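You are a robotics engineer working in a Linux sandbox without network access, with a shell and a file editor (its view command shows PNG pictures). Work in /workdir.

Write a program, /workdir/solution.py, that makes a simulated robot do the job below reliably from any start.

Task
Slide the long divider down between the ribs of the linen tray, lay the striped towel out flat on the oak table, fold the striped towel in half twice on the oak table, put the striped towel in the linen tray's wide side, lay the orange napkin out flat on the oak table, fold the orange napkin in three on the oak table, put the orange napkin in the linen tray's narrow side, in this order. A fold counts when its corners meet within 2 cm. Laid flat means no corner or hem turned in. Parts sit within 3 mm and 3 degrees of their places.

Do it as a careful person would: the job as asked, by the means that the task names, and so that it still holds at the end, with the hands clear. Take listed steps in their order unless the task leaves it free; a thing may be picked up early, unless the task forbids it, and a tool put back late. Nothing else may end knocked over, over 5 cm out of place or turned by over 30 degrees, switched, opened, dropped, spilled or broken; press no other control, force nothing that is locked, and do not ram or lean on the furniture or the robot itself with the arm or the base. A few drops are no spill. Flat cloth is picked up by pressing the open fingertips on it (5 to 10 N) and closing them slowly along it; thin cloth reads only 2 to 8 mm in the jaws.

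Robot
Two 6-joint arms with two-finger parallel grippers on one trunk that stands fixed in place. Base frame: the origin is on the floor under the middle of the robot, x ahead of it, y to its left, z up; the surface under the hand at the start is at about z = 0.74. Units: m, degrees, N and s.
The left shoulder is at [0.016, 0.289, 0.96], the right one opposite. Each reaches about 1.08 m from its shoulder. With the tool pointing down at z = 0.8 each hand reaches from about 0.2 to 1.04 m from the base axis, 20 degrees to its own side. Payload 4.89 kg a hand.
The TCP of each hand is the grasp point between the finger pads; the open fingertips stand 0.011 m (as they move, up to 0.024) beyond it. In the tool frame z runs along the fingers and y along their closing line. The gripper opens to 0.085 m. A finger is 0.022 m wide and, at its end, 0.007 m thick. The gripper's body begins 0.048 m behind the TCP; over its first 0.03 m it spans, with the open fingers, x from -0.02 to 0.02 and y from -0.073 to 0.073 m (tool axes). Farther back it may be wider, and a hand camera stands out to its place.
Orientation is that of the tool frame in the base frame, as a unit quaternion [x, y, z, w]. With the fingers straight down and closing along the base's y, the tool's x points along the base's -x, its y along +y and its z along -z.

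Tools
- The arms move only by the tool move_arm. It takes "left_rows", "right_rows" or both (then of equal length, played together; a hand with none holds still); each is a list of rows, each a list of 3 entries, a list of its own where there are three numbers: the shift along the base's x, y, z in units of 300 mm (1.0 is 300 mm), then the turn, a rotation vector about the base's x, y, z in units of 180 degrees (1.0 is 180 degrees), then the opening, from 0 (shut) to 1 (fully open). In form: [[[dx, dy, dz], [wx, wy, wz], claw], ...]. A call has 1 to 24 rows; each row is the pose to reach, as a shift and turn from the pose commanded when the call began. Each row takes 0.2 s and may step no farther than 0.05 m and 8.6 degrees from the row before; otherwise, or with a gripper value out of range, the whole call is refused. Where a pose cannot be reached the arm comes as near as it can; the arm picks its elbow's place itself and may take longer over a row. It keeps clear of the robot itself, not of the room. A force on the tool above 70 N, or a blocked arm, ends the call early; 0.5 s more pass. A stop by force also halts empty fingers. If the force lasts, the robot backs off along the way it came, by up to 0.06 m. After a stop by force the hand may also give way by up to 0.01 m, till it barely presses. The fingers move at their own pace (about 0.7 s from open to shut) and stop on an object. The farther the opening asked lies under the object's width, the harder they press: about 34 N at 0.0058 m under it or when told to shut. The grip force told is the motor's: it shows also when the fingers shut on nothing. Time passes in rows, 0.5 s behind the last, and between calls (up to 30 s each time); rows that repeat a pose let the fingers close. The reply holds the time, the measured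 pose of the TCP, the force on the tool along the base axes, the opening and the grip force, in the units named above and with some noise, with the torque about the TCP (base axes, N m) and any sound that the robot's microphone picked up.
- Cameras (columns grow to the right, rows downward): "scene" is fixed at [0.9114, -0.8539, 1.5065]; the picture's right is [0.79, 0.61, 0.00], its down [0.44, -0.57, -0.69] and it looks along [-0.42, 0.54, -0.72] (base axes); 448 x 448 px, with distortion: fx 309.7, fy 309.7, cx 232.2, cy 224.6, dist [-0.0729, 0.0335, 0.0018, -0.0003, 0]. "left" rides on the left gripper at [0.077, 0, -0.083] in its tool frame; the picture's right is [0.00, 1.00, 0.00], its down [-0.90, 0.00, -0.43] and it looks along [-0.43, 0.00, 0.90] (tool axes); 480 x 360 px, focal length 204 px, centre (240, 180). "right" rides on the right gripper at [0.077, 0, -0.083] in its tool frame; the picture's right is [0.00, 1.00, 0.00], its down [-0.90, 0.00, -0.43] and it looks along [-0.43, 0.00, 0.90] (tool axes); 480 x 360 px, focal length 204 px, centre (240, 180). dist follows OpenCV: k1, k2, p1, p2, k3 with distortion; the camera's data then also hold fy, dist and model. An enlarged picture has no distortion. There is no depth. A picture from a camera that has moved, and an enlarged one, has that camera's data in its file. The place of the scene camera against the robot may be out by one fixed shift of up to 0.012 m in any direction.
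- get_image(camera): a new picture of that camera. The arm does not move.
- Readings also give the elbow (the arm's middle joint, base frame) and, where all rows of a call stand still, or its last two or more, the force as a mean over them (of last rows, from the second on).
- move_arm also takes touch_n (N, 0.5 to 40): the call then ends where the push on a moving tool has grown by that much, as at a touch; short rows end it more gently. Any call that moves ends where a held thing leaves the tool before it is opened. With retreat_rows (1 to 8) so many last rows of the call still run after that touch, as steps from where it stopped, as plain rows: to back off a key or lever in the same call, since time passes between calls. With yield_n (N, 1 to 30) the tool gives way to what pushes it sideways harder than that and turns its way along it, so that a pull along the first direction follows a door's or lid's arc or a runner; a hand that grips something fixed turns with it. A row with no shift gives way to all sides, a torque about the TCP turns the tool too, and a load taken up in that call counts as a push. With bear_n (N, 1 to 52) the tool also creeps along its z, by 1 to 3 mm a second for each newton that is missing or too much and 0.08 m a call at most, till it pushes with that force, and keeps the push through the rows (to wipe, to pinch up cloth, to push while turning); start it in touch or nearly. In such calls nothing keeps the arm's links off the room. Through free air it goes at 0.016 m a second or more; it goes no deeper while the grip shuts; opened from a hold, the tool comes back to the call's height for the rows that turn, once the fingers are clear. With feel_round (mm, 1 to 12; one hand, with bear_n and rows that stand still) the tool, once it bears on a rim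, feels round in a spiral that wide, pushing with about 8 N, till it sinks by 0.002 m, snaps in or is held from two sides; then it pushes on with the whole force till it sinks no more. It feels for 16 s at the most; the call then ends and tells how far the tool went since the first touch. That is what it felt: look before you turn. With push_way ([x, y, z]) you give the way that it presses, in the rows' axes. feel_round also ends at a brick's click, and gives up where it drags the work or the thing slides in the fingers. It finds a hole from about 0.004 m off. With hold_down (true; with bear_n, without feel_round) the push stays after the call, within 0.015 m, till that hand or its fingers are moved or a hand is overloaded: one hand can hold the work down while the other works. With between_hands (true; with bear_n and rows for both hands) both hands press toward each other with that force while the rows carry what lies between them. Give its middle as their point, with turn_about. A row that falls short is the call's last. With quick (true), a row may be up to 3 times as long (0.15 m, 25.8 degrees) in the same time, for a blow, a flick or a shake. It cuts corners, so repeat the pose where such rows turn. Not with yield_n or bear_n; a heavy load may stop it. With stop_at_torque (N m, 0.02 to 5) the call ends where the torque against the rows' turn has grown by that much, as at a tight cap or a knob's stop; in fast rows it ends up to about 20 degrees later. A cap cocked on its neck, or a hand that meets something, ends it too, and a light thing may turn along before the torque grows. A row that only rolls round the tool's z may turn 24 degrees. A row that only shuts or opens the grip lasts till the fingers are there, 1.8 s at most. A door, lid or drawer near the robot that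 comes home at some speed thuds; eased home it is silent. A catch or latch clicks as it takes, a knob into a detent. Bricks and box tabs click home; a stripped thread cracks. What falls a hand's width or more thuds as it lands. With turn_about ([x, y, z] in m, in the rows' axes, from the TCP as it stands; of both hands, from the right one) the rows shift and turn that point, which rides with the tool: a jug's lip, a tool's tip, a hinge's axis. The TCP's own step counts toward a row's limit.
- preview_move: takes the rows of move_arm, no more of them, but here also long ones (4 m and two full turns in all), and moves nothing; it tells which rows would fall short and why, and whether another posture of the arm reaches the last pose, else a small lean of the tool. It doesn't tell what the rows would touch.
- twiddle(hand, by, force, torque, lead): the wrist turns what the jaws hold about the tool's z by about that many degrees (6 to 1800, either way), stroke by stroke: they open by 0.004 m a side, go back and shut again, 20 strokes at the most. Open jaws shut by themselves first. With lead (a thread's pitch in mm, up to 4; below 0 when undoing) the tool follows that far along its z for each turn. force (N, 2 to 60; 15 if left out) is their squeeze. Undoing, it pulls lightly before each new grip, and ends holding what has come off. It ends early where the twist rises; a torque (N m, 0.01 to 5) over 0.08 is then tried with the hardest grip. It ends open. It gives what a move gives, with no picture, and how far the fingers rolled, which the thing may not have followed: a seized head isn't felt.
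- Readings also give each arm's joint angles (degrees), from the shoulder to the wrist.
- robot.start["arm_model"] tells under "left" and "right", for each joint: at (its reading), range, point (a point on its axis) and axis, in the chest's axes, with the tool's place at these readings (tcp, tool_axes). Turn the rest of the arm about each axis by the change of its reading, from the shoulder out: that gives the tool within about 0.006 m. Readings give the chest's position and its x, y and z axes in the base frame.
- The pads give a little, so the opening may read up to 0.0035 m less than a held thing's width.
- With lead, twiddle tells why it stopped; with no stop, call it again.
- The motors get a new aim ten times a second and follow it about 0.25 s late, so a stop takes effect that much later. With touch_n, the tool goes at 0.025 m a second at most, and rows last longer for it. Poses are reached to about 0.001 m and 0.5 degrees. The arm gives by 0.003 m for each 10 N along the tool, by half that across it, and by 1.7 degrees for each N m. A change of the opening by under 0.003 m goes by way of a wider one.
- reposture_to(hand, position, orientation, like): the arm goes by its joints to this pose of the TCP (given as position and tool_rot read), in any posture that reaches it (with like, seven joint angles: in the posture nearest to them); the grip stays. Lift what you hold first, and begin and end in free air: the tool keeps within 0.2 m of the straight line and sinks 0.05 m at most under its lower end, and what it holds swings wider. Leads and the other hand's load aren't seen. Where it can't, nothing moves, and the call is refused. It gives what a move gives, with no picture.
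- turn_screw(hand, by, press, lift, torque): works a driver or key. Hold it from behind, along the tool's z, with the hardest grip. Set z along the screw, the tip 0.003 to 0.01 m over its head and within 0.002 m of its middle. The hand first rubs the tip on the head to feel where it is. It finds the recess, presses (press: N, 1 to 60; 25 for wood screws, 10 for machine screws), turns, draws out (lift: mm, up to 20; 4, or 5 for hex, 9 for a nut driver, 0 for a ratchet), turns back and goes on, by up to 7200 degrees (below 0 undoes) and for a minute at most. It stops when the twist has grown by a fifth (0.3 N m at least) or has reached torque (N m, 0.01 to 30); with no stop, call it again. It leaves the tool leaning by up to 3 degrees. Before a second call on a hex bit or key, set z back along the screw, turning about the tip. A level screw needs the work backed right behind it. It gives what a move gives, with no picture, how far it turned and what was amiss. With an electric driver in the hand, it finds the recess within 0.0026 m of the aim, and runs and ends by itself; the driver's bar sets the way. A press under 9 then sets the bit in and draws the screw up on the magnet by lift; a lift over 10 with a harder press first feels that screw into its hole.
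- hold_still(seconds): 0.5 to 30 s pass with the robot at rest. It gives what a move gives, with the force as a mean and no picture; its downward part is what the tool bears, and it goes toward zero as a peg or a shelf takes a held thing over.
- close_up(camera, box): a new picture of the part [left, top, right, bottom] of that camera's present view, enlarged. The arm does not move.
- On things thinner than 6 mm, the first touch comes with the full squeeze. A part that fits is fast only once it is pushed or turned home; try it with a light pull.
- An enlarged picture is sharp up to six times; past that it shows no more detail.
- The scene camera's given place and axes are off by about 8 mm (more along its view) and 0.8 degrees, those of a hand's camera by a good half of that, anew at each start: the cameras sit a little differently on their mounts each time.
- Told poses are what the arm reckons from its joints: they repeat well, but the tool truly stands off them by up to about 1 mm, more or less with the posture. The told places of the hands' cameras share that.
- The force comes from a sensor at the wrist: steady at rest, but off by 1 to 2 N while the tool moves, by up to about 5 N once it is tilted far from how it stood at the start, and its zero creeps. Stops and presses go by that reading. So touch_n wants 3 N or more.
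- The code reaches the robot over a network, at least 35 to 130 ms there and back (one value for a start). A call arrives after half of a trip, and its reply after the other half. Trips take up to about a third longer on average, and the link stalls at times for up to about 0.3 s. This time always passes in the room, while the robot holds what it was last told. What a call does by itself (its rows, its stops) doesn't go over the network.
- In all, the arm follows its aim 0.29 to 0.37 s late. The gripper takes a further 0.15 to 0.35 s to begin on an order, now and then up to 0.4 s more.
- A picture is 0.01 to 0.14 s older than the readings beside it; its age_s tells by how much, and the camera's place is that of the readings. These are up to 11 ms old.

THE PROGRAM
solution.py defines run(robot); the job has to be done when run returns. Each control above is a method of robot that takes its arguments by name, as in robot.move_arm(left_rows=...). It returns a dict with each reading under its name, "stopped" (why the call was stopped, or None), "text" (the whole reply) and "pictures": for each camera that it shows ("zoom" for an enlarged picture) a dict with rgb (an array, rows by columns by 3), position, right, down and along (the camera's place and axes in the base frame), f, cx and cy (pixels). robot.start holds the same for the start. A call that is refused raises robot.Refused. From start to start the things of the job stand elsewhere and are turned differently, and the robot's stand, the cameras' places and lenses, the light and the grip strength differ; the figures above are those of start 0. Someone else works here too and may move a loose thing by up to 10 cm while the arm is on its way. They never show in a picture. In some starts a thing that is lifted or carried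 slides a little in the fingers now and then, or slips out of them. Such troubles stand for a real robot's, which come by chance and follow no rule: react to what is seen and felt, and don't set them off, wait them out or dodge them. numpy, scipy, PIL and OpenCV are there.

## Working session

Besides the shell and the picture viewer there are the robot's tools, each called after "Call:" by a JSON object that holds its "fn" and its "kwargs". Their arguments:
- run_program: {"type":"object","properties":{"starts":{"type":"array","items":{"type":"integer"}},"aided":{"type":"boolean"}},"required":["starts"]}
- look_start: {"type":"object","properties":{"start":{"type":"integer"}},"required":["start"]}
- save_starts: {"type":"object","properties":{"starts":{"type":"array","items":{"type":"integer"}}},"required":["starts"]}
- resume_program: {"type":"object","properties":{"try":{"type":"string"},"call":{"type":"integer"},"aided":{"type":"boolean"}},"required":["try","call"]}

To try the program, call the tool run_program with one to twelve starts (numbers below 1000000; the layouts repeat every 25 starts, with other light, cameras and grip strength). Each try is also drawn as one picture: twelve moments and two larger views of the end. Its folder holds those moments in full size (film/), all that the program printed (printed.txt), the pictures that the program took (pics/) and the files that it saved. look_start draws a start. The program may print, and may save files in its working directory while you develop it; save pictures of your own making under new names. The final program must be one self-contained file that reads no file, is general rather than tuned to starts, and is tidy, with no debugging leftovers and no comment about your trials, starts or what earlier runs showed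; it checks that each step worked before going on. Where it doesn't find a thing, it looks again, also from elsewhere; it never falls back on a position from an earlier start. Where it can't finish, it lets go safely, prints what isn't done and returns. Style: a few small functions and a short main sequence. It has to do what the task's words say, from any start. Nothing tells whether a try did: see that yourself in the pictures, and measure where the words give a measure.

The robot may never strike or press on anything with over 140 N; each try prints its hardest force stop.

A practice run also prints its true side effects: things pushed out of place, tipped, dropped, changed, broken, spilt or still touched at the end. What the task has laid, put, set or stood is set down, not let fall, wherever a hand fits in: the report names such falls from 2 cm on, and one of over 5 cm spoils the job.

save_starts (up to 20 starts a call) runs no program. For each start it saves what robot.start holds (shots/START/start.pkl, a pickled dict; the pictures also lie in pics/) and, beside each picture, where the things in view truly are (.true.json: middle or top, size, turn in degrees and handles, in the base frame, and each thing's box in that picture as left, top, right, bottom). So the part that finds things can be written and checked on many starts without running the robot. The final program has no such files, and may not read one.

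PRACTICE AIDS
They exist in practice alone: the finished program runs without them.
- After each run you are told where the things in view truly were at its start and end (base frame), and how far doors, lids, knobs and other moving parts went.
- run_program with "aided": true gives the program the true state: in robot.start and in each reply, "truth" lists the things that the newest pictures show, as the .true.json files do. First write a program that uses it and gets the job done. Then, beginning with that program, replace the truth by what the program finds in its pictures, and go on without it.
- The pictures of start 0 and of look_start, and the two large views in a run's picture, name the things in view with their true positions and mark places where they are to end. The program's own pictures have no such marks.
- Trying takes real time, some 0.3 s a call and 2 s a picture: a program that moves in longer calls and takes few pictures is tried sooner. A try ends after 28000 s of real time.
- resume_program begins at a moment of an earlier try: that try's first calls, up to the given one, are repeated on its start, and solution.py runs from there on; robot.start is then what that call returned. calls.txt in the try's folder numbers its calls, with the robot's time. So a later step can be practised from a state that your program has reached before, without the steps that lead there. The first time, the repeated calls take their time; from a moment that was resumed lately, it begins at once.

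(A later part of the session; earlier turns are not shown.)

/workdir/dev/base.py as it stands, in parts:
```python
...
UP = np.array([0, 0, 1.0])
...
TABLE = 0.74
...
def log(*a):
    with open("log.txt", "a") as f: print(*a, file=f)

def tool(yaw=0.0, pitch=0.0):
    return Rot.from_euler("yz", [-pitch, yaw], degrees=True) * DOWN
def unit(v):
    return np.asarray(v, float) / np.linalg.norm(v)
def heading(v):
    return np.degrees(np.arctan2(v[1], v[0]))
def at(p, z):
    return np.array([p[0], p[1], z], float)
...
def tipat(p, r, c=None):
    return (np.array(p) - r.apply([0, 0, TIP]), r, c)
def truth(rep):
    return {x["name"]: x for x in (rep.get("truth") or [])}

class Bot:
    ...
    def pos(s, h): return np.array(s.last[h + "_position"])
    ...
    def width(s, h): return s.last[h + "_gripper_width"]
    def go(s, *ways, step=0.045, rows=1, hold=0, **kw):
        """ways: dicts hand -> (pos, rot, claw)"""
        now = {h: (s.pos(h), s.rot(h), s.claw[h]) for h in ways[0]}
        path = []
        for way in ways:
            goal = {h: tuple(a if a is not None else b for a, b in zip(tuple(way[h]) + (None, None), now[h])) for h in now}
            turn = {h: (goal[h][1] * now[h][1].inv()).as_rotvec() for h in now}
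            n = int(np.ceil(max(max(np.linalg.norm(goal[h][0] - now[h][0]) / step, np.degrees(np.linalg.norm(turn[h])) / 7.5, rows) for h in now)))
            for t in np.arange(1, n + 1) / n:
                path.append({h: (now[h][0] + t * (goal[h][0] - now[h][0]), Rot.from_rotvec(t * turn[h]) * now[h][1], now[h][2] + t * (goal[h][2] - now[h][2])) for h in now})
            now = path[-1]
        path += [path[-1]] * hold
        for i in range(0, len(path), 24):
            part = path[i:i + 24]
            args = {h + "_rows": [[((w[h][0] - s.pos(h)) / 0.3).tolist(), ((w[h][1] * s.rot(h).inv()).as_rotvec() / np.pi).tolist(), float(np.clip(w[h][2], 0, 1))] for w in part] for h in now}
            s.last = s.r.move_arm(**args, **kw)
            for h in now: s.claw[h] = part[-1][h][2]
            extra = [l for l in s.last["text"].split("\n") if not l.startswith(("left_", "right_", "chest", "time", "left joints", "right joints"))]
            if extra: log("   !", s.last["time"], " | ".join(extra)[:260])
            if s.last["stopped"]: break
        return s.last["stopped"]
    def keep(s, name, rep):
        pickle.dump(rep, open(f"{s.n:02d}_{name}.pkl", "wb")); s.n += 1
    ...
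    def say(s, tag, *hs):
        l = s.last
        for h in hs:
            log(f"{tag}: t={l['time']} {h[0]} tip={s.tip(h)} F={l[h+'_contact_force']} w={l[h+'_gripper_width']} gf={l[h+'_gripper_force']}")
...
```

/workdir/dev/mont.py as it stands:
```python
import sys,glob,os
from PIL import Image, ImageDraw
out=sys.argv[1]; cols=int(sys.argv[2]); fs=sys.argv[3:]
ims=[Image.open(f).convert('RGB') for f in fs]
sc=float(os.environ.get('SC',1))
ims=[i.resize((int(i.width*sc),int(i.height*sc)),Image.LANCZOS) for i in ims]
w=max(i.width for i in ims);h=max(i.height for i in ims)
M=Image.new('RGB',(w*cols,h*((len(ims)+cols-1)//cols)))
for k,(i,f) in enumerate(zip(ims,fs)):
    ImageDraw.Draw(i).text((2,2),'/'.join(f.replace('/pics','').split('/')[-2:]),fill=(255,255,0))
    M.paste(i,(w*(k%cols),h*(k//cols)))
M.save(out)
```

```bash
cd /workdir; for s in 0 5; do grep -v "as was asked" runs/008_start$s/log.txt; done
```

```text
{'gap': 0.04, 's': 0.045, 'lean': (25, 20), 'roll': 0, 'arc': 0.35}
bear: t=6.7 r tip=[ 0.6841 -0.4163  0.7388] F=[0.1, 0.6, 5.9] w=0.0499 gf=0.7
shut: t=10.2 r tip=[ 0.7083 -0.417   0.7418] F=[-2.1, 0.7, 7.4] w=0.0 gf=15.1
ease: t=11.5 r tip=[ 0.7083 -0.4169  0.7422] F=[0.0, 0.6, 1.5] w=0.0 gf=14.9
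up: t=13.0 r tip=[ 0.7142 -0.4168  0.7717] F=[-0.2, 0.1, 0.1] w=0.0 gf=15.1
dragged [[[0.658, -0.286, 0.741], [0.662, -0.552, 0.741], [0.855, -0.56, 0.741], [0.835, -0.274, 0.741]], 0.768, 0.41]
   ! 23.3 left hand out of reach, approached as far as the arm can: row 8 (row 8: joint 3 at its end (1 is at the shoulder); short by 0.012 m and 0.0 degrees)
   ! 25.0 left hand out of reach, approached as far as the arm can: row 5 (row 5: joint 3 at its end (1 is at the shoulder); short by 0.005 m and 0.0 degrees)
{'gap': 0.04, 's': 0.03, 'lean': (15, 15), 'roll': 30, 'arc': 0.35}
bear: t=6.8 r tip=[ 0.6817 -0.3171  0.7391] F=[-0.6, 0.1, 6.1] w=0.0501 gf=1.1
shut: t=10.4 r tip=[ 0.7061 -0.3174  0.7422] F=[-2.3, -0.2, 7.2] w=0.0024 gf=7.0
ease: t=11.8 r tip=[ 0.7066 -0.3169  0.743 ] F=[-0.9, -0.6, 1.2] w=0.0024 gf=5.9
up: t=13.4 r tip=[ 0.7115 -0.3176  0.7724] F=[0.1, -0.4, -0.3] w=0.0024 gf=6.8
dragged [[[0.456, -0.149, 0.741], [0.464, -0.427, 0.742], [0.653, -0.464, 0.741], [0.664, -0.18, 0.741]], 0.772, 0.61]
bear: t=29.4 l tip=[ 0.6537 -0.2058  0.7419] F=[0.2, 1.9, 8.3] w=0.0405 gf=0.6
bear: t=29.4 r tip=[ 0.6441 -0.4385  0.7435] F=[-2.2, -0.2, 6.5] w=0.0408 gf=1.3
shut: t=32.6 l tip=[ 0.6341 -0.2049  0.7441] F=[2.1, -1.0, 6.1] w=0.0024 gf=7.4
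shut: t=32.6 r tip=[ 0.6248 -0.4376  0.7442] F=[1.7, -0.1, 7.0] w=0.0 gf=4.8
ease: t=34.0 l tip=[ 0.6335 -0.2049  0.7443] F=[0.7, 0.2, 2.4] w=0.0024 gf=6.1
ease: t=34.0 r tip=[ 0.6237 -0.4369  0.7448] F=[-0.1, -0.4, 1.0] w=0.0 gf=4.9
up: t=35.6 l tip=[ 0.6285 -0.2047  0.7724] F=[0.9, 0.1, -0.8] w=0.0024 gf=6.5
up: t=35.6 r tip=[ 0.6189 -0.4368  0.7742] F=[-0.9, 0.1, -0.2] w=0.0 gf=4.9
hang: t=39.6 l tip=[ 0.3196 -0.2044  1.16  ] F=[1.0, -0.1, -0.6] w=0.0024 gf=6.7
hang: t=39.6 r tip=[ 0.3193 -0.4386  1.1601] F=[-0.3, -0.4, -0.4] w=0.0 gf=5.4
hang [[[0.282, -0.04, 0.766], [0.39, -0.309, 0.741], [0.378, -0.245, 0.927], [0.32, -0.185, 1.157]], 1.17, 0.16]
laid: t=44.5 l tip=[ 0.7395 -0.2051  0.7524] F=[0.6, -1.1, -0.2] w=0.0024 gf=7.0
laid: t=44.5 r tip=[ 0.7405 -0.4398  0.7516] F=[-0.8, 0.0, 0.0] w=0.0 gf=4.7
laid [[[0.327, -0.128, 0.751], [0.388, -0.306, 0.741], [0.613, -0.217, 0.741], [0.74, -0.186, 0.749]], 0.781, 0.6]
flat [[[0.327, -0.128, 0.751], [0.388, -0.306, 0.741], [0.613, -0.217, 0.741], [0.752, -0.184, 0.741]], 0.781, 0.61]
bear: t=55.8 l tip=[ 0.346  -0.1491  0.7425] F=[0.9, 1.3, 7.2] w=0.0411 gf=0.9
bear: t=55.8 r tip=[ 0.39   -0.2789  0.7432] F=[0.1, -1.4, 5.1] w=0.0408 gf=0.3
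shut: t=59.0 l tip=[ 0.3636 -0.143   0.7447] F=[-1.1, -0.8, 7.8] w=0.0024 gf=16.5
shut: t=59.0 r tip=[ 0.4083 -0.2726  0.7442] F=[-0.9, -0.4, 2.5] w=0.0027 gf=33.8
ease: t=60.3 l tip=[ 0.364  -0.1428  0.7449] F=[0.6, -1.1, 2.8] w=0.0024 gf=16.2
ease: t=60.3 r tip=[ 0.4082 -0.2727  0.7455] F=[-1.2, 0.0, 0.5] w=0.0027 gf=33.4
up: t=61.9 l tip=[ 0.3685 -0.1407  0.7742] F=[1.0, -0.9, 0.1] w=0.0024 gf=16.1
up: t=61.9 r tip=[ 0.4126 -0.2715  0.776 ] F=[-0.5, 0.0, -0.5] w=0.0027 gf=34.5
mid [[[0.539, -0.089, 0.792], [0.511, -0.203, 0.771], [0.613, -0.217, 0.741], [0.755, -0.183, 0.741]], 0.894, 0.36]
end: t=68.3 l tip=[ 0.7204 -0.1607  0.755 ] F=[0.0, 0.8, -3.1] w=0.0027 gf=16.8
end: t=68.3 r tip=[ 0.631  -0.1827  0.7573] F=[0.1, -2.3, 6.8] w=0.0027 gf=34.5
end [[[0.656, -0.082, 0.744], [0.599, -0.177, 0.743], [0.615, -0.218, 0.741], [0.757, -0.184, 0.741]], 0.786, 0.32]
fold1 [[[0.656, -0.085, 0.749], [0.614, -0.177, 0.743], [0.616, -0.218, 0.741], [0.759, -0.185, 0.741]], 0.785, 0.33]
[[0.556, -0.312, 0.763], [0.673, -0.301, 0.741], [0.744, -0.125, 0.744], [0.565, -0.081, 0.741]]
bear: t=84.0 r tip=[ 0.7273 -0.0895  0.7415] F=[0.4, -0.2, 1.1] w=0.0408 gf=0.0
shut: t=87.2 r tip=[ 0.7086 -0.0937  0.7423] F=[2.3, 0.1, 7.0] w=0.0021 gf=14.2
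ease: t=88.6 r tip=[ 0.7076 -0.0943  0.7425] F=[1.3, 0.3, 2.5] w=0.0021 gf=13.9
up: t=90.2 r tip=[ 0.7025 -0.0956  0.7715] F=[-0.1, -0.2, -0.3] w=0.0021 gf=13.1
mid [[[0.649, -0.061, 0.754], [0.612, -0.179, 0.743], [0.616, -0.218, 0.741], [0.759, -0.185, 0.741]], 0.802, 0.32]
end: t=94.4 r tip=[ 0.623  -0.1137  0.759 ] F=[0.1, -0.1, 3.2] w=0.0021 gf=13.5
end [[[0.591, -0.078, 0.745], [0.605, -0.184, 0.743], [0.616, -0.218, 0.741], [0.758, -0.183, 0.741]], 0.805, 0.29]
fold2 [[[0.59, -0.047, 0.746], [0.591, -0.189, 0.743], [0.609, -0.221, 0.741], [0.746, -0.169, 0.741]], 0.794, 0.32]
[[0.535, -0.275, 0.741], [0.586, -0.326, 0.757], [0.746, -0.169, 0.741], [0.59, -0.047, 0.746]]
```

```bash
cd /workdir; grep -h -e shut -e up: runs/008_start18/log.txt runs/008_start19/log.txt; SC=0.66 python3 dev/mont.py pics/m1.png 4 runs/008_start0/s0[01]*.png runs/008_start19/s00*.png $(ls runs/008_start5/s*.png | head -9)
```

```text
shut: t=10.5 r tip=[ 0.8195 -0.3153  0.7421] F=[-2.1, -0.4, 6.2] w=0.0 gf=10.5
up: t=13.6 r tip=[ 0.8241 -0.3159  0.7715] F=[0.0, 0.4, -0.2] w=0.0 gf=10.8
shut: t=10.4 r tip=[ 0.7199 -0.3283  0.7431] F=[-2.9, 0.8, 7.1] w=0.0 gf=1.6
up: t=12.8 r tip=[ 0.7218 -0.3291  0.7489] F=[-0.2, 0.2, -0.7] w=0.0 gf=0.1
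```

View /workdir/pics/m1.png

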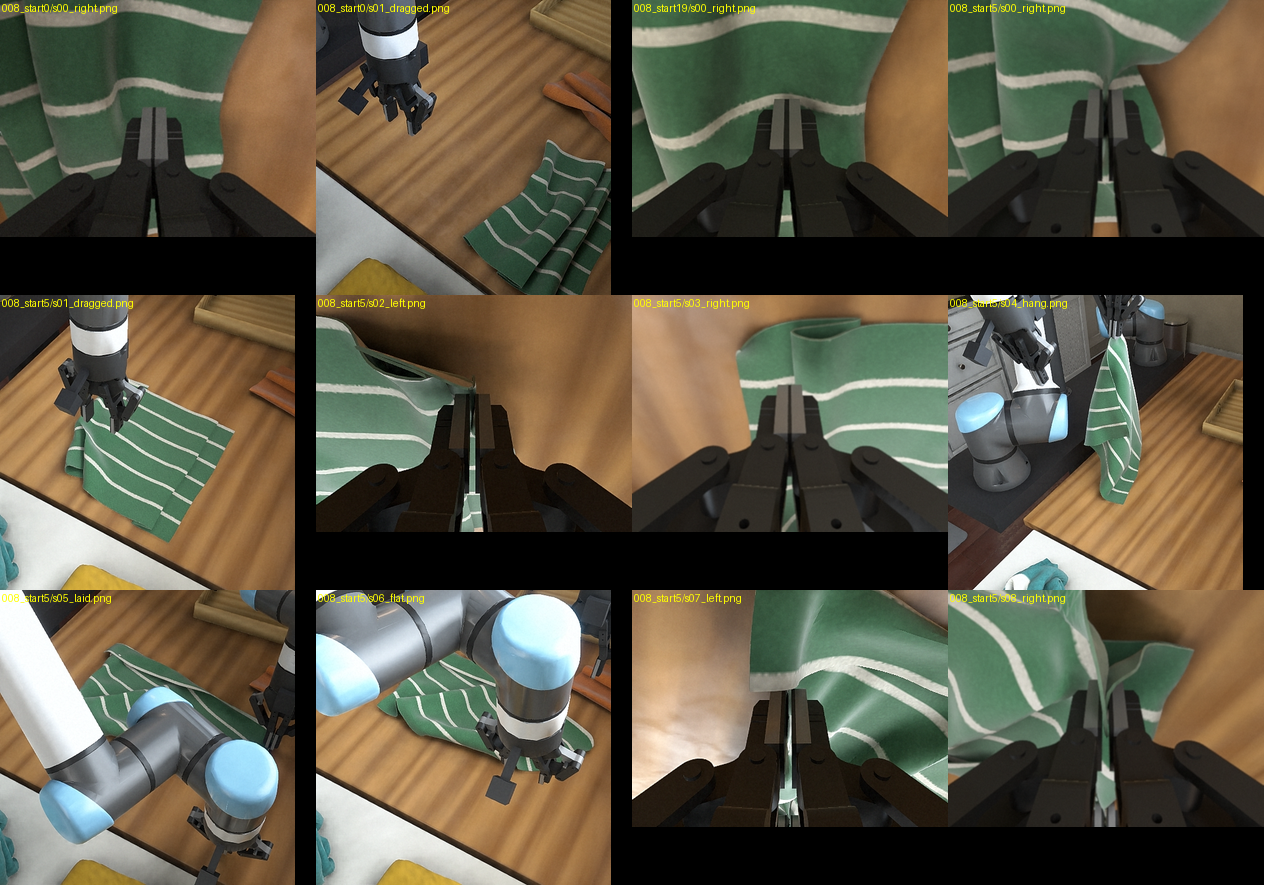

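```bash
cd /workdir; python3 - <<'E'
s=open('dev/base.py').read()
s=s.replace('''            if s.last["stopped"]: break
''','''            if s.last["stopped"]: break
            if "out of reach" in s.last["text"]: return "short"
''')
open('dev/base.py','w').write(s)
E
cat > dev/e5.py <<'E'
def pinch(b, h, p, u, yaw, gap, force=7, roll=0, lat=0, mode="move", lean=0):
    r = Rot.from_rotvec(np.cross(UP, u) * np.radians(roll)) * tool(yaw, lean)
    def pose(z): return {h: tipat(at(p + u * gap / 2, z), r, gap / 0.085)}
    b.go(pose(TABLE + 0.04), pose(TABLE + 0.012))
    b.go({h: (None,)}, rows=6, bear_n=force); b.say("bear", h)
    for k in range(3):
        w = b.width(h); b.claw[h] = w / 0.085
        ws = list(np.linspace(w, 0.006, 2 + int(w / (0.012 if mode == "still" else 0.004))))[1:] + [0, 0]
        p0 = b.pos(h); v = np.cross(u, UP) * (0.0003 if mode == "move" else 0)
        if not b.go(*[{h: (p0 - u * lat * (w - x) / 2 + v * (-1) ** i, None, x / 0.085)} for i, x in enumerate(ws)], bear_n=force): break
    b.say("shut", h)
    b.go({h: (b.pos(h) + UP * 0.025,)}, step=0.01); b.say("up", h)
    return b.width(h) > 0.0008
def run(robot):
    b = Bot(robot); t0 = time.time(); h = "right"
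    T = truth(robot.start); N = "striped towel"
    rng = np.random.default_rng(int(1e4 * robot.start["left_position"][0]))
    c = np.array(T[N]["own_corners"])
    m = (c[0] + c[1]) / 2
    X = np.array([1.0, 0, 0])
    b.go({h: tipat(at(m, 0.85), tool(90))})
    for k in range(3):
        V = dict(gap=float(rng.choice([0.06, 0.08])), mode=str(rng.choice(["move", "still"])))
        ok = pinch(b, h, m + V["gap"] * X, -X, 90, **V)
        log("RES drag", V, ok, b.width(h), b.last[h + "_gripper_force"])
        if ok: break
    else: return
    b.go({h: tipat([m[0] - 0.2, m[1] + 0.02, 0.76], tool(90))}, step=0.04)
    b.go({h: (None, None, 0.6)})
    b.go({h: tipat([m[0] - 0.12, m[1], 0.82], tool(0))})
    for k in range(6):
        c = np.array(truth(b.last)[N]["own_corners"])
        a, e = (c[0], c[3]) if k % 2 else (c[1], c[2])
        u = np.cross(UP, unit(at(e - a, 0))) * (1 if k % 2 else -1)
        q = a + unit(e - a) * 0.09
        V = dict(gap=float(rng.choice([0.04, 0.06])), mode=str(rng.choice(["move", "move", "still"])), force=int(rng.choice([6, 10])), lean=int(rng.choice([0, 0, 15])))
        s = V["gap"] + 0.012
        if rng.random() < 0.6:
            s = 0.028; V["roll"] = int(rng.choice([0, 2, 4]))
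        ok = pinch(b, h, q - u * s, u, heading(e - a), **V)
        cv2.imwrite(f"s{k}.png", b.r.close_up(camera=h, box=[120, 130, 360, 310])["pictures"]["zoom"]["rgb"][..., ::-1])
        log("RES", "edge" if "roll" in V else "both", V, ok, b.width(h), b.last[h + "_gripper_force"], k)
        b.go({h: (b.pos(h) - UP * 0.012 + u * 0.01,)}, {h: (None, None, 0.6)}, {h: (b.pos(h) + UP * 0.02,)})
    print(time.time() - t0)
E
cat dev/base.py dev/e5.py > solution.py
```

```text
(no output)
```

Call:
{"fn": "run_program", "kwargs": {"starts": [0,1,2,3,5,6,7,8,10,11,12,16], "aided": true}}

```text
start 0: the program ran to its end; ended at 101 s after 45 calls; force stops 0; side effects: none; picture: runs/009_start0/film.png
truly, at the start (base frame, m): linen tray middle [0.591, 0.185, 0.762], turned -92.0 degrees; long divider middle [0.626, 0.418, 0.777], turned 0.0 degrees; striped towel middle [0.74, -0.418, 0.745], its own corners [[0.664, -0.275, 0.741], [0.654, -0.558, 0.741], [0.855, -0.56, 0.741], [0.835, -0.274, 0.741]], 48% lying open; oak table top [0.58, 0.02, 0.74], turned -90.0 degrees; linen tray's wide side top [0.593, 0.256, 0.745], turned -92.0 degrees; orange napkin middle [0.71, -0.145, 0.748], its own corners [[0.571, -0.144, 0.742], [0.812, -0.228, 0.741], [0.861, -0.111, 0.741], [0.604, -0.048, 0.741]], 45% lying open; linen tray's narrow side top [0.589, 0.084, 0.745], turned -92.0 degrees; divider stand middle [0.626, 0.418, 0.755], turned 0.0 degrees
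truly, at the end (base frame, m): linen tray middle [0.591, 0.185, 0.762], turned -92.0 degrees; long divider middle [0.626, 0.418, 0.777], turned 0.0 degrees; striped towel middle [0.575, -0.42, 0.745], its own corners [[0.495, -0.249, 0.742], [0.534, -0.531, 0.741], [0.707, -0.568, 0.741], [0.721, -0.303, 0.741]], 56% lying open; oak table top [0.58, 0.02, 0.74], turned -90.0 degrees; linen tray's wide side top [0.593, 0.256, 0.745], turned -92.0 degrees; orange napkin middle [0.71, -0.145, 0.748], its own corners [[0.571, -0.144, 0.742], [0.812, -0.228, 0.741], [0.861, -0.111, 0.741], [0.604, -0.048, 0.741]], 45% lying open; linen tray's narrow side top [0.589, 0.084, 0.745], turned -92.0 degrees; toast rack leaflet middle [0.64, -0.432, 0.493], turned -180.0 degrees; divider stand middle [0.626, 0.418, 0.755], turned 0.0 degrees
272.32585287094116

start 1: the program ran to its end; ended at 104 s after 45 calls; force stops 0; side effects: none; picture: runs/009_start1/film.png
truly, at the start (base frame, m): linen tray middle [0.653, 0.242, 0.762], turned -90.0 degrees; long divider middle [0.711, 0.519, 0.777], turned 11.0 degrees; striped towel middle [0.779, -0.384, 0.745], its own corners [[0.71, -0.237, 0.741], [0.686, -0.52, 0.741], [0.887, -0.532, 0.741], [0.881, -0.245, 0.741]], 48% lying open; oak table top [0.63, 0.07, 0.74], turned -90.0 degrees; linen tray's wide side top [0.653, 0.313, 0.745], turned -90.0 degrees; orange napkin middle [0.841, -0.095, 0.744], its own corners [[0.729, -0.174, 0.741], [0.974, -0.082, 0.741], [0.927, 0.037, 0.741], [0.696, -0.088, 0.741]], 53% lying open; linen tray's narrow side top [0.653, 0.141, 0.745], turned -90.0 degrees; divider stand middle [0.711, 0.519, 0.755], turned 11.0 degrees
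truly, at the end (base frame, m): linen tray middle [0.653, 0.242, 0.762], turned -90.0 degrees; long divider middle [0.711, 0.519, 0.777], turned 11.0 degrees; striped towel middle [0.631, -0.388, 0.744], its own corners [[0.562, -0.194, 0.741], [0.543, -0.482, 0.741], [0.738, -0.603, 0.741], [0.865, -0.336, 0.741]], 74% lying open; oak table top [0.63, 0.07, 0.74], turned -90.0 degrees; linen tray's wide side top [0.653, 0.313, 0.745], turned -90.0 degrees; orange napkin middle [0.841, -0.095, 0.744], its own corners [[0.729, -0.174, 0.741], [0.974, -0.082, 0.741], [0.927, 0.037, 0.741], [0.696, -0.088, 0.741]], 53% lying open; linen tray's narrow side top [0.653, 0.141, 0.745], turned -90.0 degrees; divider stand middle [0.711, 0.519, 0.755], turned 11.0 degrees
266.58111906051636

start 2: the program ran to its end; ended at 114 s after 45 calls; force stops 0; side effects: none; picture: runs/009_start2/film.png
truly, at the start (base frame, m): linen tray middle [0.662, 0.382, 0.762], turned -88.0 degrees; long divider middle [0.684, 0.641, 0.777], turned 2.0 degrees; striped towel middle [0.83, -0.22, 0.745], its own corners [[0.747, -0.079, 0.741], [0.749, -0.364, 0.741], [0.952, -0.356, 0.741], [0.918, -0.072, 0.741]], 48% lying open; oak table top [0.63, 0.22, 0.74], turned -90.0 degrees; linen tray's wide side top [0.66, 0.453, 0.745], turned -88.0 degrees; orange napkin middle [0.849, 0.046, 0.744], its own corners [[0.712, 0.045, 0.741], [0.965, -0.018, 0.741], [0.994, 0.108, 0.741], [0.734, 0.134, 0.741]], 52% lying open; linen tray's narrow side top [0.665, 0.281, 0.745], turned -88.0 degrees; divider stand middle [0.684, 0.641, 0.755], turned 2.0 degrees
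truly, at the end (base frame, m): linen tray middle [0.662, 0.382, 0.762], turned -88.0 degrees; long divider middle [0.684, 0.641, 0.777], turned 2.0 degrees; striped towel middle [0.623, -0.192, 0.747], its own corners [[0.562, -0.043, 0.741], [0.608, -0.33, 0.741], [0.727, -0.353, 0.741], [0.767, -0.064, 0.741]], 53% lying open; oak table top [0.63, 0.22, 0.74], turned -90.0 degrees; linen tray's wide side top [0.66, 0.453, 0.745], turned -88.0 degrees; orange napkin middle [0.849, 0.046, 0.744], its own corners [[0.712, 0.045, 0.741], [0.965, -0.018, 0.741], [0.994, 0.108, 0.741], [0.734, 0.134, 0.741]], 52% lying open; linen tray's narrow side top [0.665, 0.281, 0.745], turned -88.0 degrees; divider stand middle [0.684, 0.641, 0.755], turned 2.0 degrees
276.97211623191833

start 3: the program ran to its end; ended at 106 s after 45 calls; force stops 0; side effects: none; picture: runs/009_start3/film.png
truly, at the start (base frame, m): linen tray middle [0.657, 0.279, 0.762], turned -91.0 degrees; long divider middle [0.694, 0.562, 0.777], turned 5.0 degrees; striped towel middle [0.84, -0.324, 0.745], its own corners [[0.772, -0.177, 0.741], [0.748, -0.461, 0.741], [0.951, -0.47, 0.741], [0.941, -0.185, 0.741]], 49% lying open; oak table top [0.63, 0.12, 0.74], turned -90.0 degrees; linen tray's wide side top [0.658, 0.35, 0.745], turned -91.0 degrees; orange napkin middle [0.801, -0.022, 0.744], its own corners [[0.676, -0.074, 0.741], [0.933, -0.03, 0.741], [0.906, 0.095, 0.741], [0.658, 0.006, 0.741]], 52% lying open; linen tray's narrow side top [0.655, 0.178, 0.745], turned -91.0 degrees; divider stand middle [0.694, 0.562, 0.755], turned 5.0 degrees
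truly, at the end (base frame, m): linen tray middle [0.657, 0.279, 0.762], turned -91.0 degrees; long divider middle [0.694, 0.562, 0.777], turned 5.0 degrees; striped towel middle [0.633, -0.327, 0.745], its own corners [[0.595, -0.15, 0.741], [0.614, -0.443, 0.741], [0.706, -0.521, 0.741], [0.819, -0.26, 0.741]], 52% lying open; oak table top [0.63, 0.12, 0.74], turned -90.0 degrees; linen tray's wide side top [0.658, 0.35, 0.745], turned -91.0 degrees; orange napkin middle [0.801, -0.022, 0.744], its own corners [[0.676, -0.074, 0.741], [0.933, -0.03, 0.741], [0.906, 0.095, 0.741], [0.658, 0.006, 0.741]], 52% lying open; linen tray's narrow side top [0.655, 0.178, 0.745], turned -91.0 degrees; divider stand middle [0.694, 0.562, 0.755], turned 5.0 degrees; folded yellow t-shirt middle [0.725, -0.651, 0.75], turned -91.0 degrees; folded yellow t-shirt middle [0.715, -0.655, 0.771], turned -89.0 degrees
290.255441904068

start 5: the program ran to its end; ended at 104 s after 45 calls; force stops 0; side effects: none; picture: runs/009_start5/film.png
truly, at the start (base frame, m): linen tray middle [0.619, 0.294, 0.762], turned -88.0 degrees; long divider middle [0.621, 0.555, 0.777], turned 7.0 degrees; striped towel middle [0.739, -0.323, 0.745], its own corners [[0.673, -0.175, 0.741], [0.64, -0.459, 0.741], [0.848, -0.472, 0.741], [0.842, -0.186, 0.741]], 49% lying open; oak table top [0.58, 0.12, 0.74], turned -90.0 degrees; linen tray's wide side top [0.617, 0.365, 0.745], turned -88.0 degrees; orange napkin middle [0.796, -0.032, 0.744], its own corners [[0.66, -0.022, 0.741], [0.907, -0.104, 0.741], [0.946, 0.018, 0.741], [0.688, 0.065, 0.741]], 52% lying open; linen tray's narrow side top [0.623, 0.193, 0.745], turned -88.0 degrees; divider stand middle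 [0.621, 0.555, 0.755], turned 7.0 degrees
truly, at the end (base frame, m): linen tray middle [0.619, 0.294, 0.762], turned -88.0 degrees; long divider middle [0.621, 0.555, 0.777], turned 7.0 degrees; striped towel middle [0.571, -0.31, 0.746], its own corners [[0.517, -0.153, 0.741], [0.528, -0.426, 0.741], [0.736, -0.473, 0.741], [0.759, -0.181, 0.741]], 67% lying open; oak table top [0.58, 0.12, 0.74], turned -90.0 degrees; linen tray's wide side top [0.617, 0.365, 0.745], turned -88.0 degrees; orange napkin middle [0.796, -0.032, 0.744], its own corners [[0.66, -0.022, 0.741], [0.907, -0.104, 0.741], [0.946, 0.018, 0.741], [0.688, 0.065, 0.741]], 52% lying open; linen tray's narrow side top [0.623, 0.193, 0.745], turned -88.0 degrees; divider stand middle [0.621, 0.555, 0.755], turned 7.0 degrees; folded yellow t-shirt middle [0.675, -0.651, 0.75], turned -91.0 degrees
246.2517158985138

start 6: the program ran to its end; ended at 114 s after 45 calls; force stops 0; side effects: none; picture: runs/009_start6/film.png
truly, at the start (base frame, m): linen tray middle [0.73, 0.33, 0.762], turned -86.0 degrees; long divider middle [0.768, 0.616, 0.777], turned -11.0 degrees; striped towel middle [0.824, -0.284, 0.745], its own corners [[0.755, -0.138, 0.741], [0.735, -0.422, 0.741], [0.937, -0.428, 0.741], [0.922, -0.143, 0.741]], 49% lying open; oak table top [0.68, 0.17, 0.74], turned -90.0 degrees; linen tray's wide side top [0.725, 0.401, 0.745], turned -86.0 degrees; orange napkin middle [0.839, -0.003, 0.744], its own corners [[0.724, -0.08, 0.741], [0.972, 0.007, 0.741], [0.927, 0.129, 0.741], [0.694, 0.008, 0.741]], 52% lying open; linen tray's narrow side top [0.737, 0.229, 0.745], turned -86.0 degrees
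truly, at the end (base frame, m): linen tray middle [0.73, 0.33, 0.762], turned -86.0 degrees; long divider middle [0.768, 0.616, 0.777], turned -11.0 degrees; striped towel middle [0.674, -0.243, 0.744], its own corners [[0.599, -0.076, 0.741], [0.617, -0.361, 0.741], [0.835, -0.416, 0.741], [0.877, -0.128, 0.741]], 71% lying open; oak table top [0.68, 0.17, 0.74], turned -90.0 degrees; linen tray's wide side top [0.725, 0.401, 0.745], turned -86.0 degrees; orange napkin middle [0.839, -0.003, 0.744], its own corners [[0.724, -0.079, 0.741], [0.972, 0.007, 0.741], [0.927, 0.129, 0.741], [0.694, 0.008, 0.741]], 52% lying open; linen tray's narrow side top [0.737, 0.229, 0.745], turned -86.0 degrees
288.6472725868225

start 7: the program ran to its end; ended at 117 s after 45 calls; force stops 0; side effects: none; picture: runs/009_start7/film.png
truly, at the start (base frame, m): linen tray middle [0.711, 0.226, 0.762], turned -96.0 degrees; long divider middle [0.727, 0.478, 0.777], turned 3.0 degrees; striped towel middle [0.834, -0.368, 0.745], its own corners [[0.759, -0.225, 0.741], [0.748, -0.507, 0.741], [0.95, -0.51, 0.741], [0.929, -0.224, 0.741]], 48% lying open; oak table top [0.68, 0.07, 0.74], turned -90.0 degrees; linen tray's wide side top [0.719, 0.296, 0.745], turned -96.0 degrees; orange napkin middle [0.842, -0.115, 0.744], its own corners [[0.716, -0.165, 0.741], [0.973, -0.13, 0.741], [0.955, -0.004, 0.741], [0.702, -0.075, 0.741]], 52% lying open; linen tray's narrow side top [0.7, 0.125, 0.745], turned -96.0 degrees; divider stand middle [0.727, 0.478, 0.755], turned 3.0 degrees
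truly, at the end (base frame, m): linen tray middle [0.711, 0.226, 0.762], turned -96.0 degrees; long divider middle [0.727, 0.478, 0.777], turned 3.0 degrees; striped towel middle [0.623, -0.357, 0.747], its own corners [[0.565, -0.204, 0.741], [0.592, -0.484, 0.741], [0.726, -0.529, 0.741], [0.794, -0.245, 0.741]], 52% lying open; oak table top [0.68, 0.07, 0.74], turned -90.0 degrees; linen tray's wide side top [0.719, 0.296, 0.745], turned -96.0 degrees; orange napkin middle [0.842, -0.115, 0.744], its own corners [[0.716, -0.165, 0.741], [0.973, -0.13, 0.741], [0.955, -0.004, 0.741], [0.702, -0.075, 0.741]], 52% lying open; linen tray's narrow side top [0.7, 0.125, 0.745], turned -96.0 degrees; divider stand middle [0.727, 0.478, 0.755], turned 3.0 degrees
267.59447979927063

start 8: the program ran to its end; ended at 117 s after 45 calls; force stops 0; side effects: none; picture: runs/009_start8/film.png
truly, at the start (base frame, m): linen tray middle [0.687, 0.227, 0.762], turned -91.0 degrees; long divider middle [0.716, 0.472, 0.777], turned 5.0 degrees; striped towel middle [0.834, -0.377, 0.745], its own corners [[0.768, -0.229, 0.741], [0.738, -0.511, 0.741], [0.938, -0.527, 0.741], [0.939, -0.241, 0.741]], 48% lying open; oak table top [0.63, 0.07, 0.74], turned -90.0 degrees; linen tray's wide side top [0.688, 0.298, 0.745], turned -91.0 degrees; orange napkin middle [0.799, -0.108, 0.744], its own corners [[0.672, -0.161, 0.741], [0.93, -0.124, 0.741], [0.912, 0.003, 0.741], [0.659, -0.069, 0.741]], 52% lying open; linen tray's narrow side top [0.686, 0.126, 0.745], turned -91.0 degrees; divider stand middle [0.716, 0.472, 0.755], turned 5.0 degrees
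truly, at the end (base frame, m): linen tray middle [0.687, 0.227, 0.762], turned -91.0 degrees; long divider middle [0.716, 0.472, 0.777], turned 5.0 degrees; striped towel middle [0.681, -0.343, 0.746], its own corners [[0.592, -0.195, 0.741], [0.613, -0.483, 0.741], [0.832, -0.51, 0.741], [0.858, -0.22, 0.741]], 67% lying open; oak table top [0.63, 0.07, 0.74], turned -90.0 degrees; linen tray's wide side top [0.688, 0.298, 0.745], turned -91.0 degrees; orange napkin middle [0.799, -0.107, 0.744], its own corners [[0.672, -0.151, 0.741], [0.93, -0.124, 0.741], [0.912, 0.003, 0.741], [0.659, -0.069, 0.741]], 52% lying open; linen tray's narrow side top [0.686, 0.126, 0.745], turned -91.0 degrees; divider stand middle [0.716, 0.472, 0.755], turned 5.0 degrees; folded yellow t-shirt middle [0.725, -0.701, 0.75], turned -91.0 degrees
288.03437304496765

start 10: the program ran to its end; ended at 110 s after 45 calls; force stops 0; side effects: none; picture: runs/009_start10/film.png
truly, at the start (base frame, m): linen tray middle [0.605, 0.229, 0.762], turned -92.0 degrees; long divider middle [0.629, 0.494, 0.777], turned -3.0 degrees; striped towel middle [0.77, -0.379, 0.745], its own corners [[0.682, -0.243, 0.741], [0.695, -0.527, 0.741], [0.897, -0.511, 0.741], [0.852, -0.228, 0.741]], 48% lying open; oak table top [0.58, 0.07, 0.74], turned -90.0 degrees; linen tray's wide side top [0.607, 0.3, 0.745], turned -92.0 degrees; orange napkin middle [0.71, -0.126, 0.744], its own corners [[0.579, -0.168, 0.741], [0.84, -0.152, 0.741], [0.831, -0.024, 0.741], [0.573, -0.076, 0.741]], 52% lying open; linen tray's narrow side top [0.602, 0.128, 0.745], turned -92.0 degrees; divider stand middle [0.629, 0.494, 0.755], turned -3.0 degrees
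truly, at the end (base frame, m): linen tray middle [0.605, 0.229, 0.762], turned -92.0 degrees; long divider middle [0.629, 0.494, 0.777], turned -3.0 degrees; striped towel middle [0.611, -0.384, 0.744], its own corners [[0.556, -0.228, 0.741], [0.549, -0.503, 0.741], [0.788, -0.548, 0.741], [0.81, -0.257, 0.741]], 73% lying open; oak table top [0.58, 0.07, 0.74], turned -90.0 degrees; linen tray's wide side top [0.607, 0.3, 0.745], turned -92.0 degrees; orange napkin middle [0.708, -0.138, 0.743], its own corners [[0.578, -0.182, 0.741], [0.841, -0.152, 0.741], [0.824, -0.025, 0.741], [0.568, -0.091, 0.741]], 54% lying open; linen tray's narrow side top [0.602, 0.128, 0.745], turned -92.0 degrees; divider stand middle [0.629, 0.494, 0.755], turned -3.0 degrees
257.82618284225464

start 11: the program ran to its end; ended at 124 s after 50 calls; force stops 0; side effects: none; picture: runs/009_start11/film.png
truly, at the start (base frame, m): linen tray middle [0.593, 0.337, 0.762], turned -91.0 degrees; long divider middle [0.626, 0.596, 0.777], turned 2.0 degrees; striped towel middle [0.777, -0.282, 0.745], its own corners [[0.708, -0.136, 0.741], [0.687, -0.421, 0.741], [0.89, -0.427, 0.741], [0.875, -0.141, 0.741]], 48% lying open; oak table top [0.58, 0.17, 0.74], turned -90.0 degrees; linen tray's wide side top [0.594, 0.408, 0.745], turned -91.0 degrees; orange napkin middle [0.724, -0.026, 0.744], its own corners [[0.587, -0.043, 0.741], [0.846, -0.077, 0.741], [0.861, 0.052, 0.741], [0.599, 0.048, 0.741]], 52% lying open; linen tray's narrow side top [0.59, 0.236, 0.745], turned -91.0 degrees
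truly, at the end (base frame, m): linen tray middle [0.593, 0.337, 0.762], turned -91.0 degrees; long divider middle [0.626, 0.596, 0.777], turned 2.0 degrees; striped towel middle [0.616, -0.268, 0.749], its own corners [[0.588, -0.185, 0.741], [0.554, -0.396, 0.741], [0.808, -0.375, 0.741], [0.783, -0.138, 0.741]], 59% lying open; oak table top [0.58, 0.17, 0.74], turned -90.0 degrees; linen tray's wide side top [0.594, 0.408, 0.745], turned -91.0 degrees; orange napkin middle [0.724, -0.026, 0.744], its own corners [[0.587, -0.043, 0.741], [0.846, -0.077, 0.741], [0.861, 0.052, 0.741], [0.599, 0.048, 0.741]], 52% lying open; linen tray's narrow side top [0.59, 0.236, 0.745], turned -91.0 degrees; folded yellow t-shirt middle [0.675, -0.601, 0.75], turned -91.0 degrees; folded yellow t-shirt middle [0.665, -0.605, 0.771], turned -89.0 degrees
290.8822021484375

start 12: the program ran to its end; ended at 120 s after 52 calls; force stops 0; side effects: none; picture: runs/009_start12/film.png
truly, at the start (base frame, m): linen tray middle [0.663, 0.286, 0.762], turned -87.0 degrees; long divider middle [0.693, 0.541, 0.777], turned 6.0 degrees; striped towel middle [0.83, -0.32, 0.745], its own corners [[0.751, -0.177, 0.741], [0.747, -0.463, 0.741], [0.947, -0.46, 0.741], [0.922, -0.174, 0.741]], 49% lying open; oak table top [0.63, 0.12, 0.74], turned -90.0 degrees; linen tray's wide side top [0.659, 0.357, 0.745], turned -87.0 degrees; orange napkin middle [0.867, -0.045, 0.747], its own corners [[0.732, -0.075, 0.741], [0.987, -0.103, 0.741], [1.004, 0.028, 0.741], [0.741, 0.023, 0.741]], 46% lying open; linen tray's narrow side top [0.668, 0.185, 0.745], turned -87.0 degrees; divider stand middle [0.693, 0.541, 0.755], turned 6.0 degrees
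truly, at the end (base frame, m): linen tray middle [0.663, 0.286, 0.762], turned -87.0 degrees; long divider middle [0.693, 0.541, 0.777], turned 6.0 degrees; striped towel middle [0.655, -0.293, 0.745], its own corners [[0.56, -0.153, 0.741], [0.574, -0.435, 0.741], [0.852, -0.428, 0.741], [0.819, -0.137, 0.741]], 72% lying open; oak table top [0.63, 0.12, 0.74], turned -90.0 degrees; linen tray's wide side top [0.659, 0.357, 0.745], turned -87.0 degrees; orange napkin middle [0.867, -0.045, 0.747], its own corners [[0.732, -0.075, 0.741], [0.987, -0.103, 0.741], [1.004, 0.028, 0.741], [0.741, 0.023, 0.741]], 46% lying open; linen tray's narrow side top [0.668, 0.185, 0.745], turned -87.0 degrees; divider stand middle [0.693, 0.541, 0.755], turned 6.0 degrees
312.59519839286804

start 16: the program ran to its end; ended at 118 s after 45 calls; force stops 0; side effects: none; picture: runs/009_start16/film.png
truly, at the start (base frame, m): linen tray middle [0.608, 0.237, 0.762], turned -93.0 degrees; long divider middle [0.651, 0.505, 0.777], turned 7.0 degrees; striped towel middle [0.69, -0.384, 0.745], its own corners [[0.62, -0.238, 0.741], [0.598, -0.521, 0.741], [0.799, -0.53, 0.741], [0.79, -0.244, 0.741]], 48% lying open; oak table top [0.58, 0.07, 0.74], turned -90.0 degrees; linen tray's wide side top [0.611, 0.308, 0.745], turned -93.0 degrees; orange napkin middle [0.72, -0.139, 0.744], its own corners [[0.59, -0.184, 0.741], [0.851, -0.162, 0.741], [0.839, -0.035, 0.741], [0.583, -0.091, 0.741]], 52% lying open; linen tray's narrow side top [0.604, 0.136, 0.745], turned -93.0 degrees; folded yellow t-shirt middle [0.665, -0.704, 0.771], turned -89.0 degrees; folded yellow t-shirt middle [0.675, -0.7, 0.75], turned -91.0 degrees
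truly, at the end (base frame, m): linen tray middle [0.608, 0.237, 0.762], turned -93.0 degrees; long divider middle [0.651, 0.505, 0.777], turned 7.0 degrees; striped towel middle [0.548, -0.359, 0.744], its own corners [[0.474, -0.192, 0.741], [0.508, -0.479, 0.741], [0.701, -0.533, 0.741], [0.74, -0.243, 0.741]], 70% lying open; oak table top [0.58, 0.07, 0.74], turned -90.0 degrees; linen tray's wide side top [0.611, 0.308, 0.745], turned -93.0 degrees; orange napkin middle [0.72, -0.139, 0.744], its own corners [[0.59, -0.184, 0.741], [0.851, -0.162, 0.741], [0.839, -0.035, 0.741], [0.583, -0.091, 0.741]], 52% lying open; linen tray's narrow side top [0.604, 0.136, 0.745], turned -93.0 degrees
274.01506447792053
```

```bash
cd /workdir/runs; grep RES 009_*/log.txt | sed "s/009_start//; s/.log.txt:RES//; s/'//g" | sort -k2; head -22 009_start0/log.txt
```

```text
11 both {gap: 0.04, mode: move, force: 10, lean: 0} True 0.0022 5.7 4
0 both {gap: 0.04, mode: move, force: 10, lean: 0} True 0.0023 10.4 2
2 both {gap: 0.04, mode: move, force: 10, lean: 0} True 0.0023 19.9 3
8 both {gap: 0.04, mode: move, force: 10, lean: 15} True 0.002 4.6 3
11 both {gap: 0.04, mode: move, force: 10, lean: 15} True 0.0022 7.3 3
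12 both {gap: 0.04, mode: move, force: 6, lean: 0} True 0.0019 19.3 2
12 both {gap: 0.04, mode: move, force: 6, lean: 0} True 0.0019 19.6 4
2 both {gap: 0.04, mode: move, force: 6, lean: 0} True 0.0019 19.6 5
11 both {gap: 0.04, mode: move, force: 6, lean: 0} True 0.0022 4.6 0
7 both {gap: 0.04, mode: move, force: 6, lean: 0} True 0.0029 5.1 2
10 both {gap: 0.04, mode: move, force: 6, lean: 15} False 0.0 0.0 0
16 both {gap: 0.04, mode: move, force: 6, lean: 15} True 0.0023 13.2 0
3 both {gap: 0.04, mode: still, force: 10, lean: 0} True 0.0025 33.6 5
0 both {gap: 0.04, mode: still, force: 10, lean: 15} True 0.002 33.7 4
11 both {gap: 0.04, mode: still, force: 6, lean: 0} True 0.0019 35.9 1
12 both {gap: 0.04, mode: still, force: 6, lean: 15} False 0.0 13.6 5
10 both {gap: 0.04, mode: still, force: 6, lean: 15} False 0.0 26.9 3
3 both {gap: 0.04, mode: still, force: 6, lean: 15} True 0.002 30.1 4
16 both {gap: 0.04, mode: still, force: 6, lean: 15} True 0.0021 34.6 4
16 both {gap: 0.04, mode: still, force: 6, lean: 15} True 0.0021 34.7 2
2 both {gap: 0.04, mode: still, force: 6, lean: 15} True 0.0023 19.6 2
7 both {gap: 0.06, mode: move, force: 10, lean: 0} True 0.0025 20.5 4
1 both {gap: 0.06, mode: move, force: 10, lean: 0} True 0.0025 26.7 4
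6 both {gap: 0.06, mode: move, force: 10, lean: 0} True 0.0025 28.3 5
11 both {gap: 0.06, mode: move, force: 10, lean: 15} True 0.0019 35.5 5
16 both {gap: 0.06, mode: move, force: 6, lean: 0} True 0.0023 34.7 3
1 both {gap: 0.06, mode: still, force: 10, lean: 0} True 0.0019 34.7 2
6 both {gap: 0.06, mode: still, force: 10, lean: 15} True 0.002 28.1 2
8 both {gap: 0.06, mode: still, force: 10, lean: 15} True 0.0024 27.6 5
11 both {gap: 0.06, mode: still, force: 6, lean: 15} False 0.0 28.5 2
8 both {gap: 0.06, mode: still, force: 6, lean: 15} True 0.002 27.4 4
7 both {gap: 0.06, mode: still, force: 6, lean: 15} True 0.0021 20.8 3
5 both {gap: 0.06, mode: still, force: 6, lean: 15} True 0.0024 33.0 5
12 drag {gap: 0.06, mode: move} False 0.0 13.6
10 drag {gap: 0.06, mode: move} True 0.0019 32.8
8 drag {gap: 0.06, mode: move} True 0.002 27.4
6 drag {gap: 0.06, mode: move} True 0.002 29.5
0 drag {gap: 0.06, mode: move} True 0.002 34.4
16 drag {gap: 0.06, mode: move} True 0.0021 34.6
11 drag {gap: 0.06, mode: still} False 0.0 25.2
1 drag {gap: 0.06, mode: still} True 0.0019 33.4
11 drag {gap: 0.08, mode: move} True 0.0019 35.8
2 drag {gap: 0.08, mode: move} True 0.003 19.5
3 drag {gap: 0.08, mode: move} True 0.0059 33.6
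7 drag {gap: 0.08, mode: move} True 0.008 6.6
5 drag {gap: 0.08, mode: still} True 0.0027 32.1
12 drag {gap: 0.08, mode: still} True 0.0036 4.2
12 edge {gap: 0.04, mode: move, force: 10, lean: 0, roll: 0} True 0.0024 19.6 1
3 edge {gap: 0.04, mode: move, force: 10, lean: 0, roll: 0} True 0.0025 33.8 2
10 edge {gap: 0.04, mode: move, force: 10, lean: 0, roll: 2} True 0.0019 7.3 4
6 edge {gap: 0.04, mode: move, force: 10, lean: 0, roll: 4} False 0.0 23.5 3
7 edge {gap: 0.04, mode: move, force: 10, lean: 0, roll: 4} True 0.0015 20.7 0
8 edge {gap: 0.04, mode: move, force: 10, lean: 0, roll: 4} True 0.0024 27.9 2
2 edge {gap: 0.04, mode: move, force: 10, lean: 15, roll: 2} True 0.0019 20.0 0
12 edge {gap: 0.04, mode: move, force: 10, lean: 15, roll: 4} False 0.0 15.1 0
1 edge {gap: 0.04, mode: move, force: 10, lean: 15, roll: 4} False 0.0 22.7 3
12 edge {gap: 0.04, mode: move, force: 6, lean: 0, roll: 0} False 0.0 11.4 3
8 edge {gap: 0.04, mode: move, force: 6, lean: 0, roll: 0} False 0.0 19.4 1
0 edge {gap: 0.04, mode: move, force: 6, lean: 0, roll: 0} False 0.0 3.5 3
3 edge {gap: 0.04, mode: move, force: 6, lean: 0, roll: 4} False 0.0 20.5 1
2 edge {gap: 0.04, mode: move, force: 6, lean: 15, roll: 0} False 0.0 16.5 1
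3 edge {gap: 0.04, mode: move, force: 6, lean: 15, roll: 2} False 0.0 27.8 3
7 edge {gap: 0.04, mode: move, force: 6, lean: 15, roll: 4} False 0.0 14.5 5
10 edge {gap: 0.04, mode: move, force: 6, lean: 15, roll: 4} False 0.0 26.1 5
0 edge {gap: 0.04, mode: move, force: 6, lean: 15, roll: 4} True 0.0023 7.4 0
6 edge {gap: 0.04, mode: still, force: 10, lean: 15, roll: 2} False 0.0 17.0 1
0 edge {gap: 0.04, mode: still, force: 6, lean: 0, roll: 0} False 0.0 27.8 1
5 edge {gap: 0.04, mode: still, force: 6, lean: 0, roll: 2} True 0.0024 34.0 0
0 edge {gap: 0.04, mode: still, force: 6, lean: 0, roll: 4} False 0.0 27.5 5
8 edge {gap: 0.04, mode: still, force: 6, lean: 15, roll: 2} False 0.0 22.5 0
1 edge {gap: 0.06, mode: move, force: 10, lean: 0, roll: 4} False 0.0 27.3 1
16 edge {gap: 0.06, mode: move, force: 10, lean: 15, roll: 0} False 0.0 28.4 5
5 edge {gap: 0.06, mode: move, force: 6, lean: 0, roll: 0} False 0.0 27.2 3
1 edge {gap: 0.06, mode: move, force: 6, lean: 0, roll: 0} True 0.0019 34.6 0
7 edge {gap: 0.06, mode: move, force: 6, lean: 0, roll: 4} False 0.0 17.3 1
10 edge {gap: 0.06, mode: move, force: 6, lean: 15, roll: 2} False 0.0 26.4 1
2 edge {gap: 0.06, mode: move, force: 6, lean: 15, roll: 2} True 0.0011 1.7 4
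10 edge {gap: 0.06, mode: move, force: 6, lean: 15, roll: 2} True 0.0019 11.1 2
5 edge {gap: 0.06, mode: move, force: 6, lean: 15, roll: 2} True 0.0024 33.5 2
6 edge {gap: 0.06, mode: move, force: 6, lean: 15, roll: 4} False 0.0 23.1 0
1 edge {gap: 0.06, mode: still, force: 10, lean: 0, roll: 0} False 0.0 20.2 5
3 edge {gap: 0.06, mode: still, force: 10, lean: 0, roll: 0} True 0.002 33.3 0
5 edge {gap: 0.06, mode: still, force: 10, lean: 0, roll: 2} True 0.0024 31.3 4
6 edge {gap: 0.06, mode: still, force: 10, lean: 0, roll: 4} False 0.0 18.2 4
16 edge {gap: 0.06, mode: still, force: 10, lean: 15, roll: 0} False 0.0 19.7 1
5 edge {gap: 0.06, mode: still, force: 6, lean: 0, roll: 0} False 0.0 27.2 1
bear: t=6.4 r tip=[ 0.6893 -0.4164  0.7374] F=[0.2, 0.4, 1.5] w=0.0603 gf=0.3
shut: t=11.7 r tip=[ 0.6891 -0.4165  0.7417] F=[-1.8, 0.0, 7.2] w=0.002 gf=33.6
up: t=13.1 r tip=[ 0.6892 -0.4162  0.7638] F=[0.0, 0.4, -0.7] w=0.002 gf=34.4
RES drag {'gap': 0.06, 'mode': 'move'} True 0.002 34.4
bear: t=23.8 r tip=[ 0.6248 -0.5343  0.7456] F=[0.4, -0.2, 1.0] w=0.0403 gf=0.1
shut: t=29.8 r tip=[ 0.6266 -0.5346  0.7441] F=[1.1, -0.1, 7.2] w=0.0096 gf=30.8
up: t=31.1 r tip=[ 0.625  -0.5341  0.7658] F=[-0.6, 0.4, 0.3] w=0.0023 gf=7.4
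RES edge {'gap': 0.04, 'mode': 'move', 'force': 6, 'lean': 15, 'roll': 4} True 0.0023 7.4 0
bear: t=37.2 r tip=[ 0.5814 -0.2747  0.7399] F=[-0.3, 0.4, 2.1] w=0.04 gf=0.0
shut: t=40.3 r tip=[ 0.5811 -0.2745  0.741 ] F=[0.1, -0.8, 4.9] w=0.0 gf=27.3
up: t=41.6 r tip=[ 0.5805 -0.2744  0.7636] F=[-0.5, -0.2, 0.0] w=0.0 gf=27.8
RES edge {'gap': 0.04, 'mode': 'still', 'force': 6, 'lean': 0, 'roll': 0} False 0.0 27.8 1
bear: t=47.6 r tip=[ 0.6286 -0.5164  0.7408] F=[-0.4, -1.0, 9.8] w=0.04 gf=1.1
shut: t=55.9 r tip=[ 0.6292 -0.5169  0.7423] F=[-0.9, -0.5, 9.8] w=0.0023 gf=10.7
up: t=57.2 r tip=[ 0.6284 -0.5155  0.7633] F=[0.1, 0.4, -0.3] w=0.0023 gf=10.4
RES both {'gap': 0.04, 'mode': 'move', 'force': 10, 'lean': 0} True 0.0023 10.4 2
bear: t=63.3 r tip=[ 0.5812 -0.2772  0.7402] F=[0.1, 0.3, -0.2] w=0.04 gf=0.1
shut: t=71.8 r tip=[ 0.5813 -0.2774  0.7412] F=[-1.3, -0.4, 4.8] w=0.0 gf=3.6
   ! 72.9 stopped in row 3 (right hand): the held thing left the tool; the commanded pose is now the measured one
up: t=72.9 r tip=[ 0.5815 -0.2775  0.7481] F=[0.0, -0.4, -0.9] w=0.0 gf=3.5
RES edge {'gap': 0.04, 'mode': 'move', 'force': 6, 'lean': 0, 'roll': 0} False 0.0 3.5 3
bear: t=79.1 r tip=[ 0.6329 -0.5154  0.7421] F=[-2.8, 0.5, 5.4] w=0.0409 gf=1.8
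```

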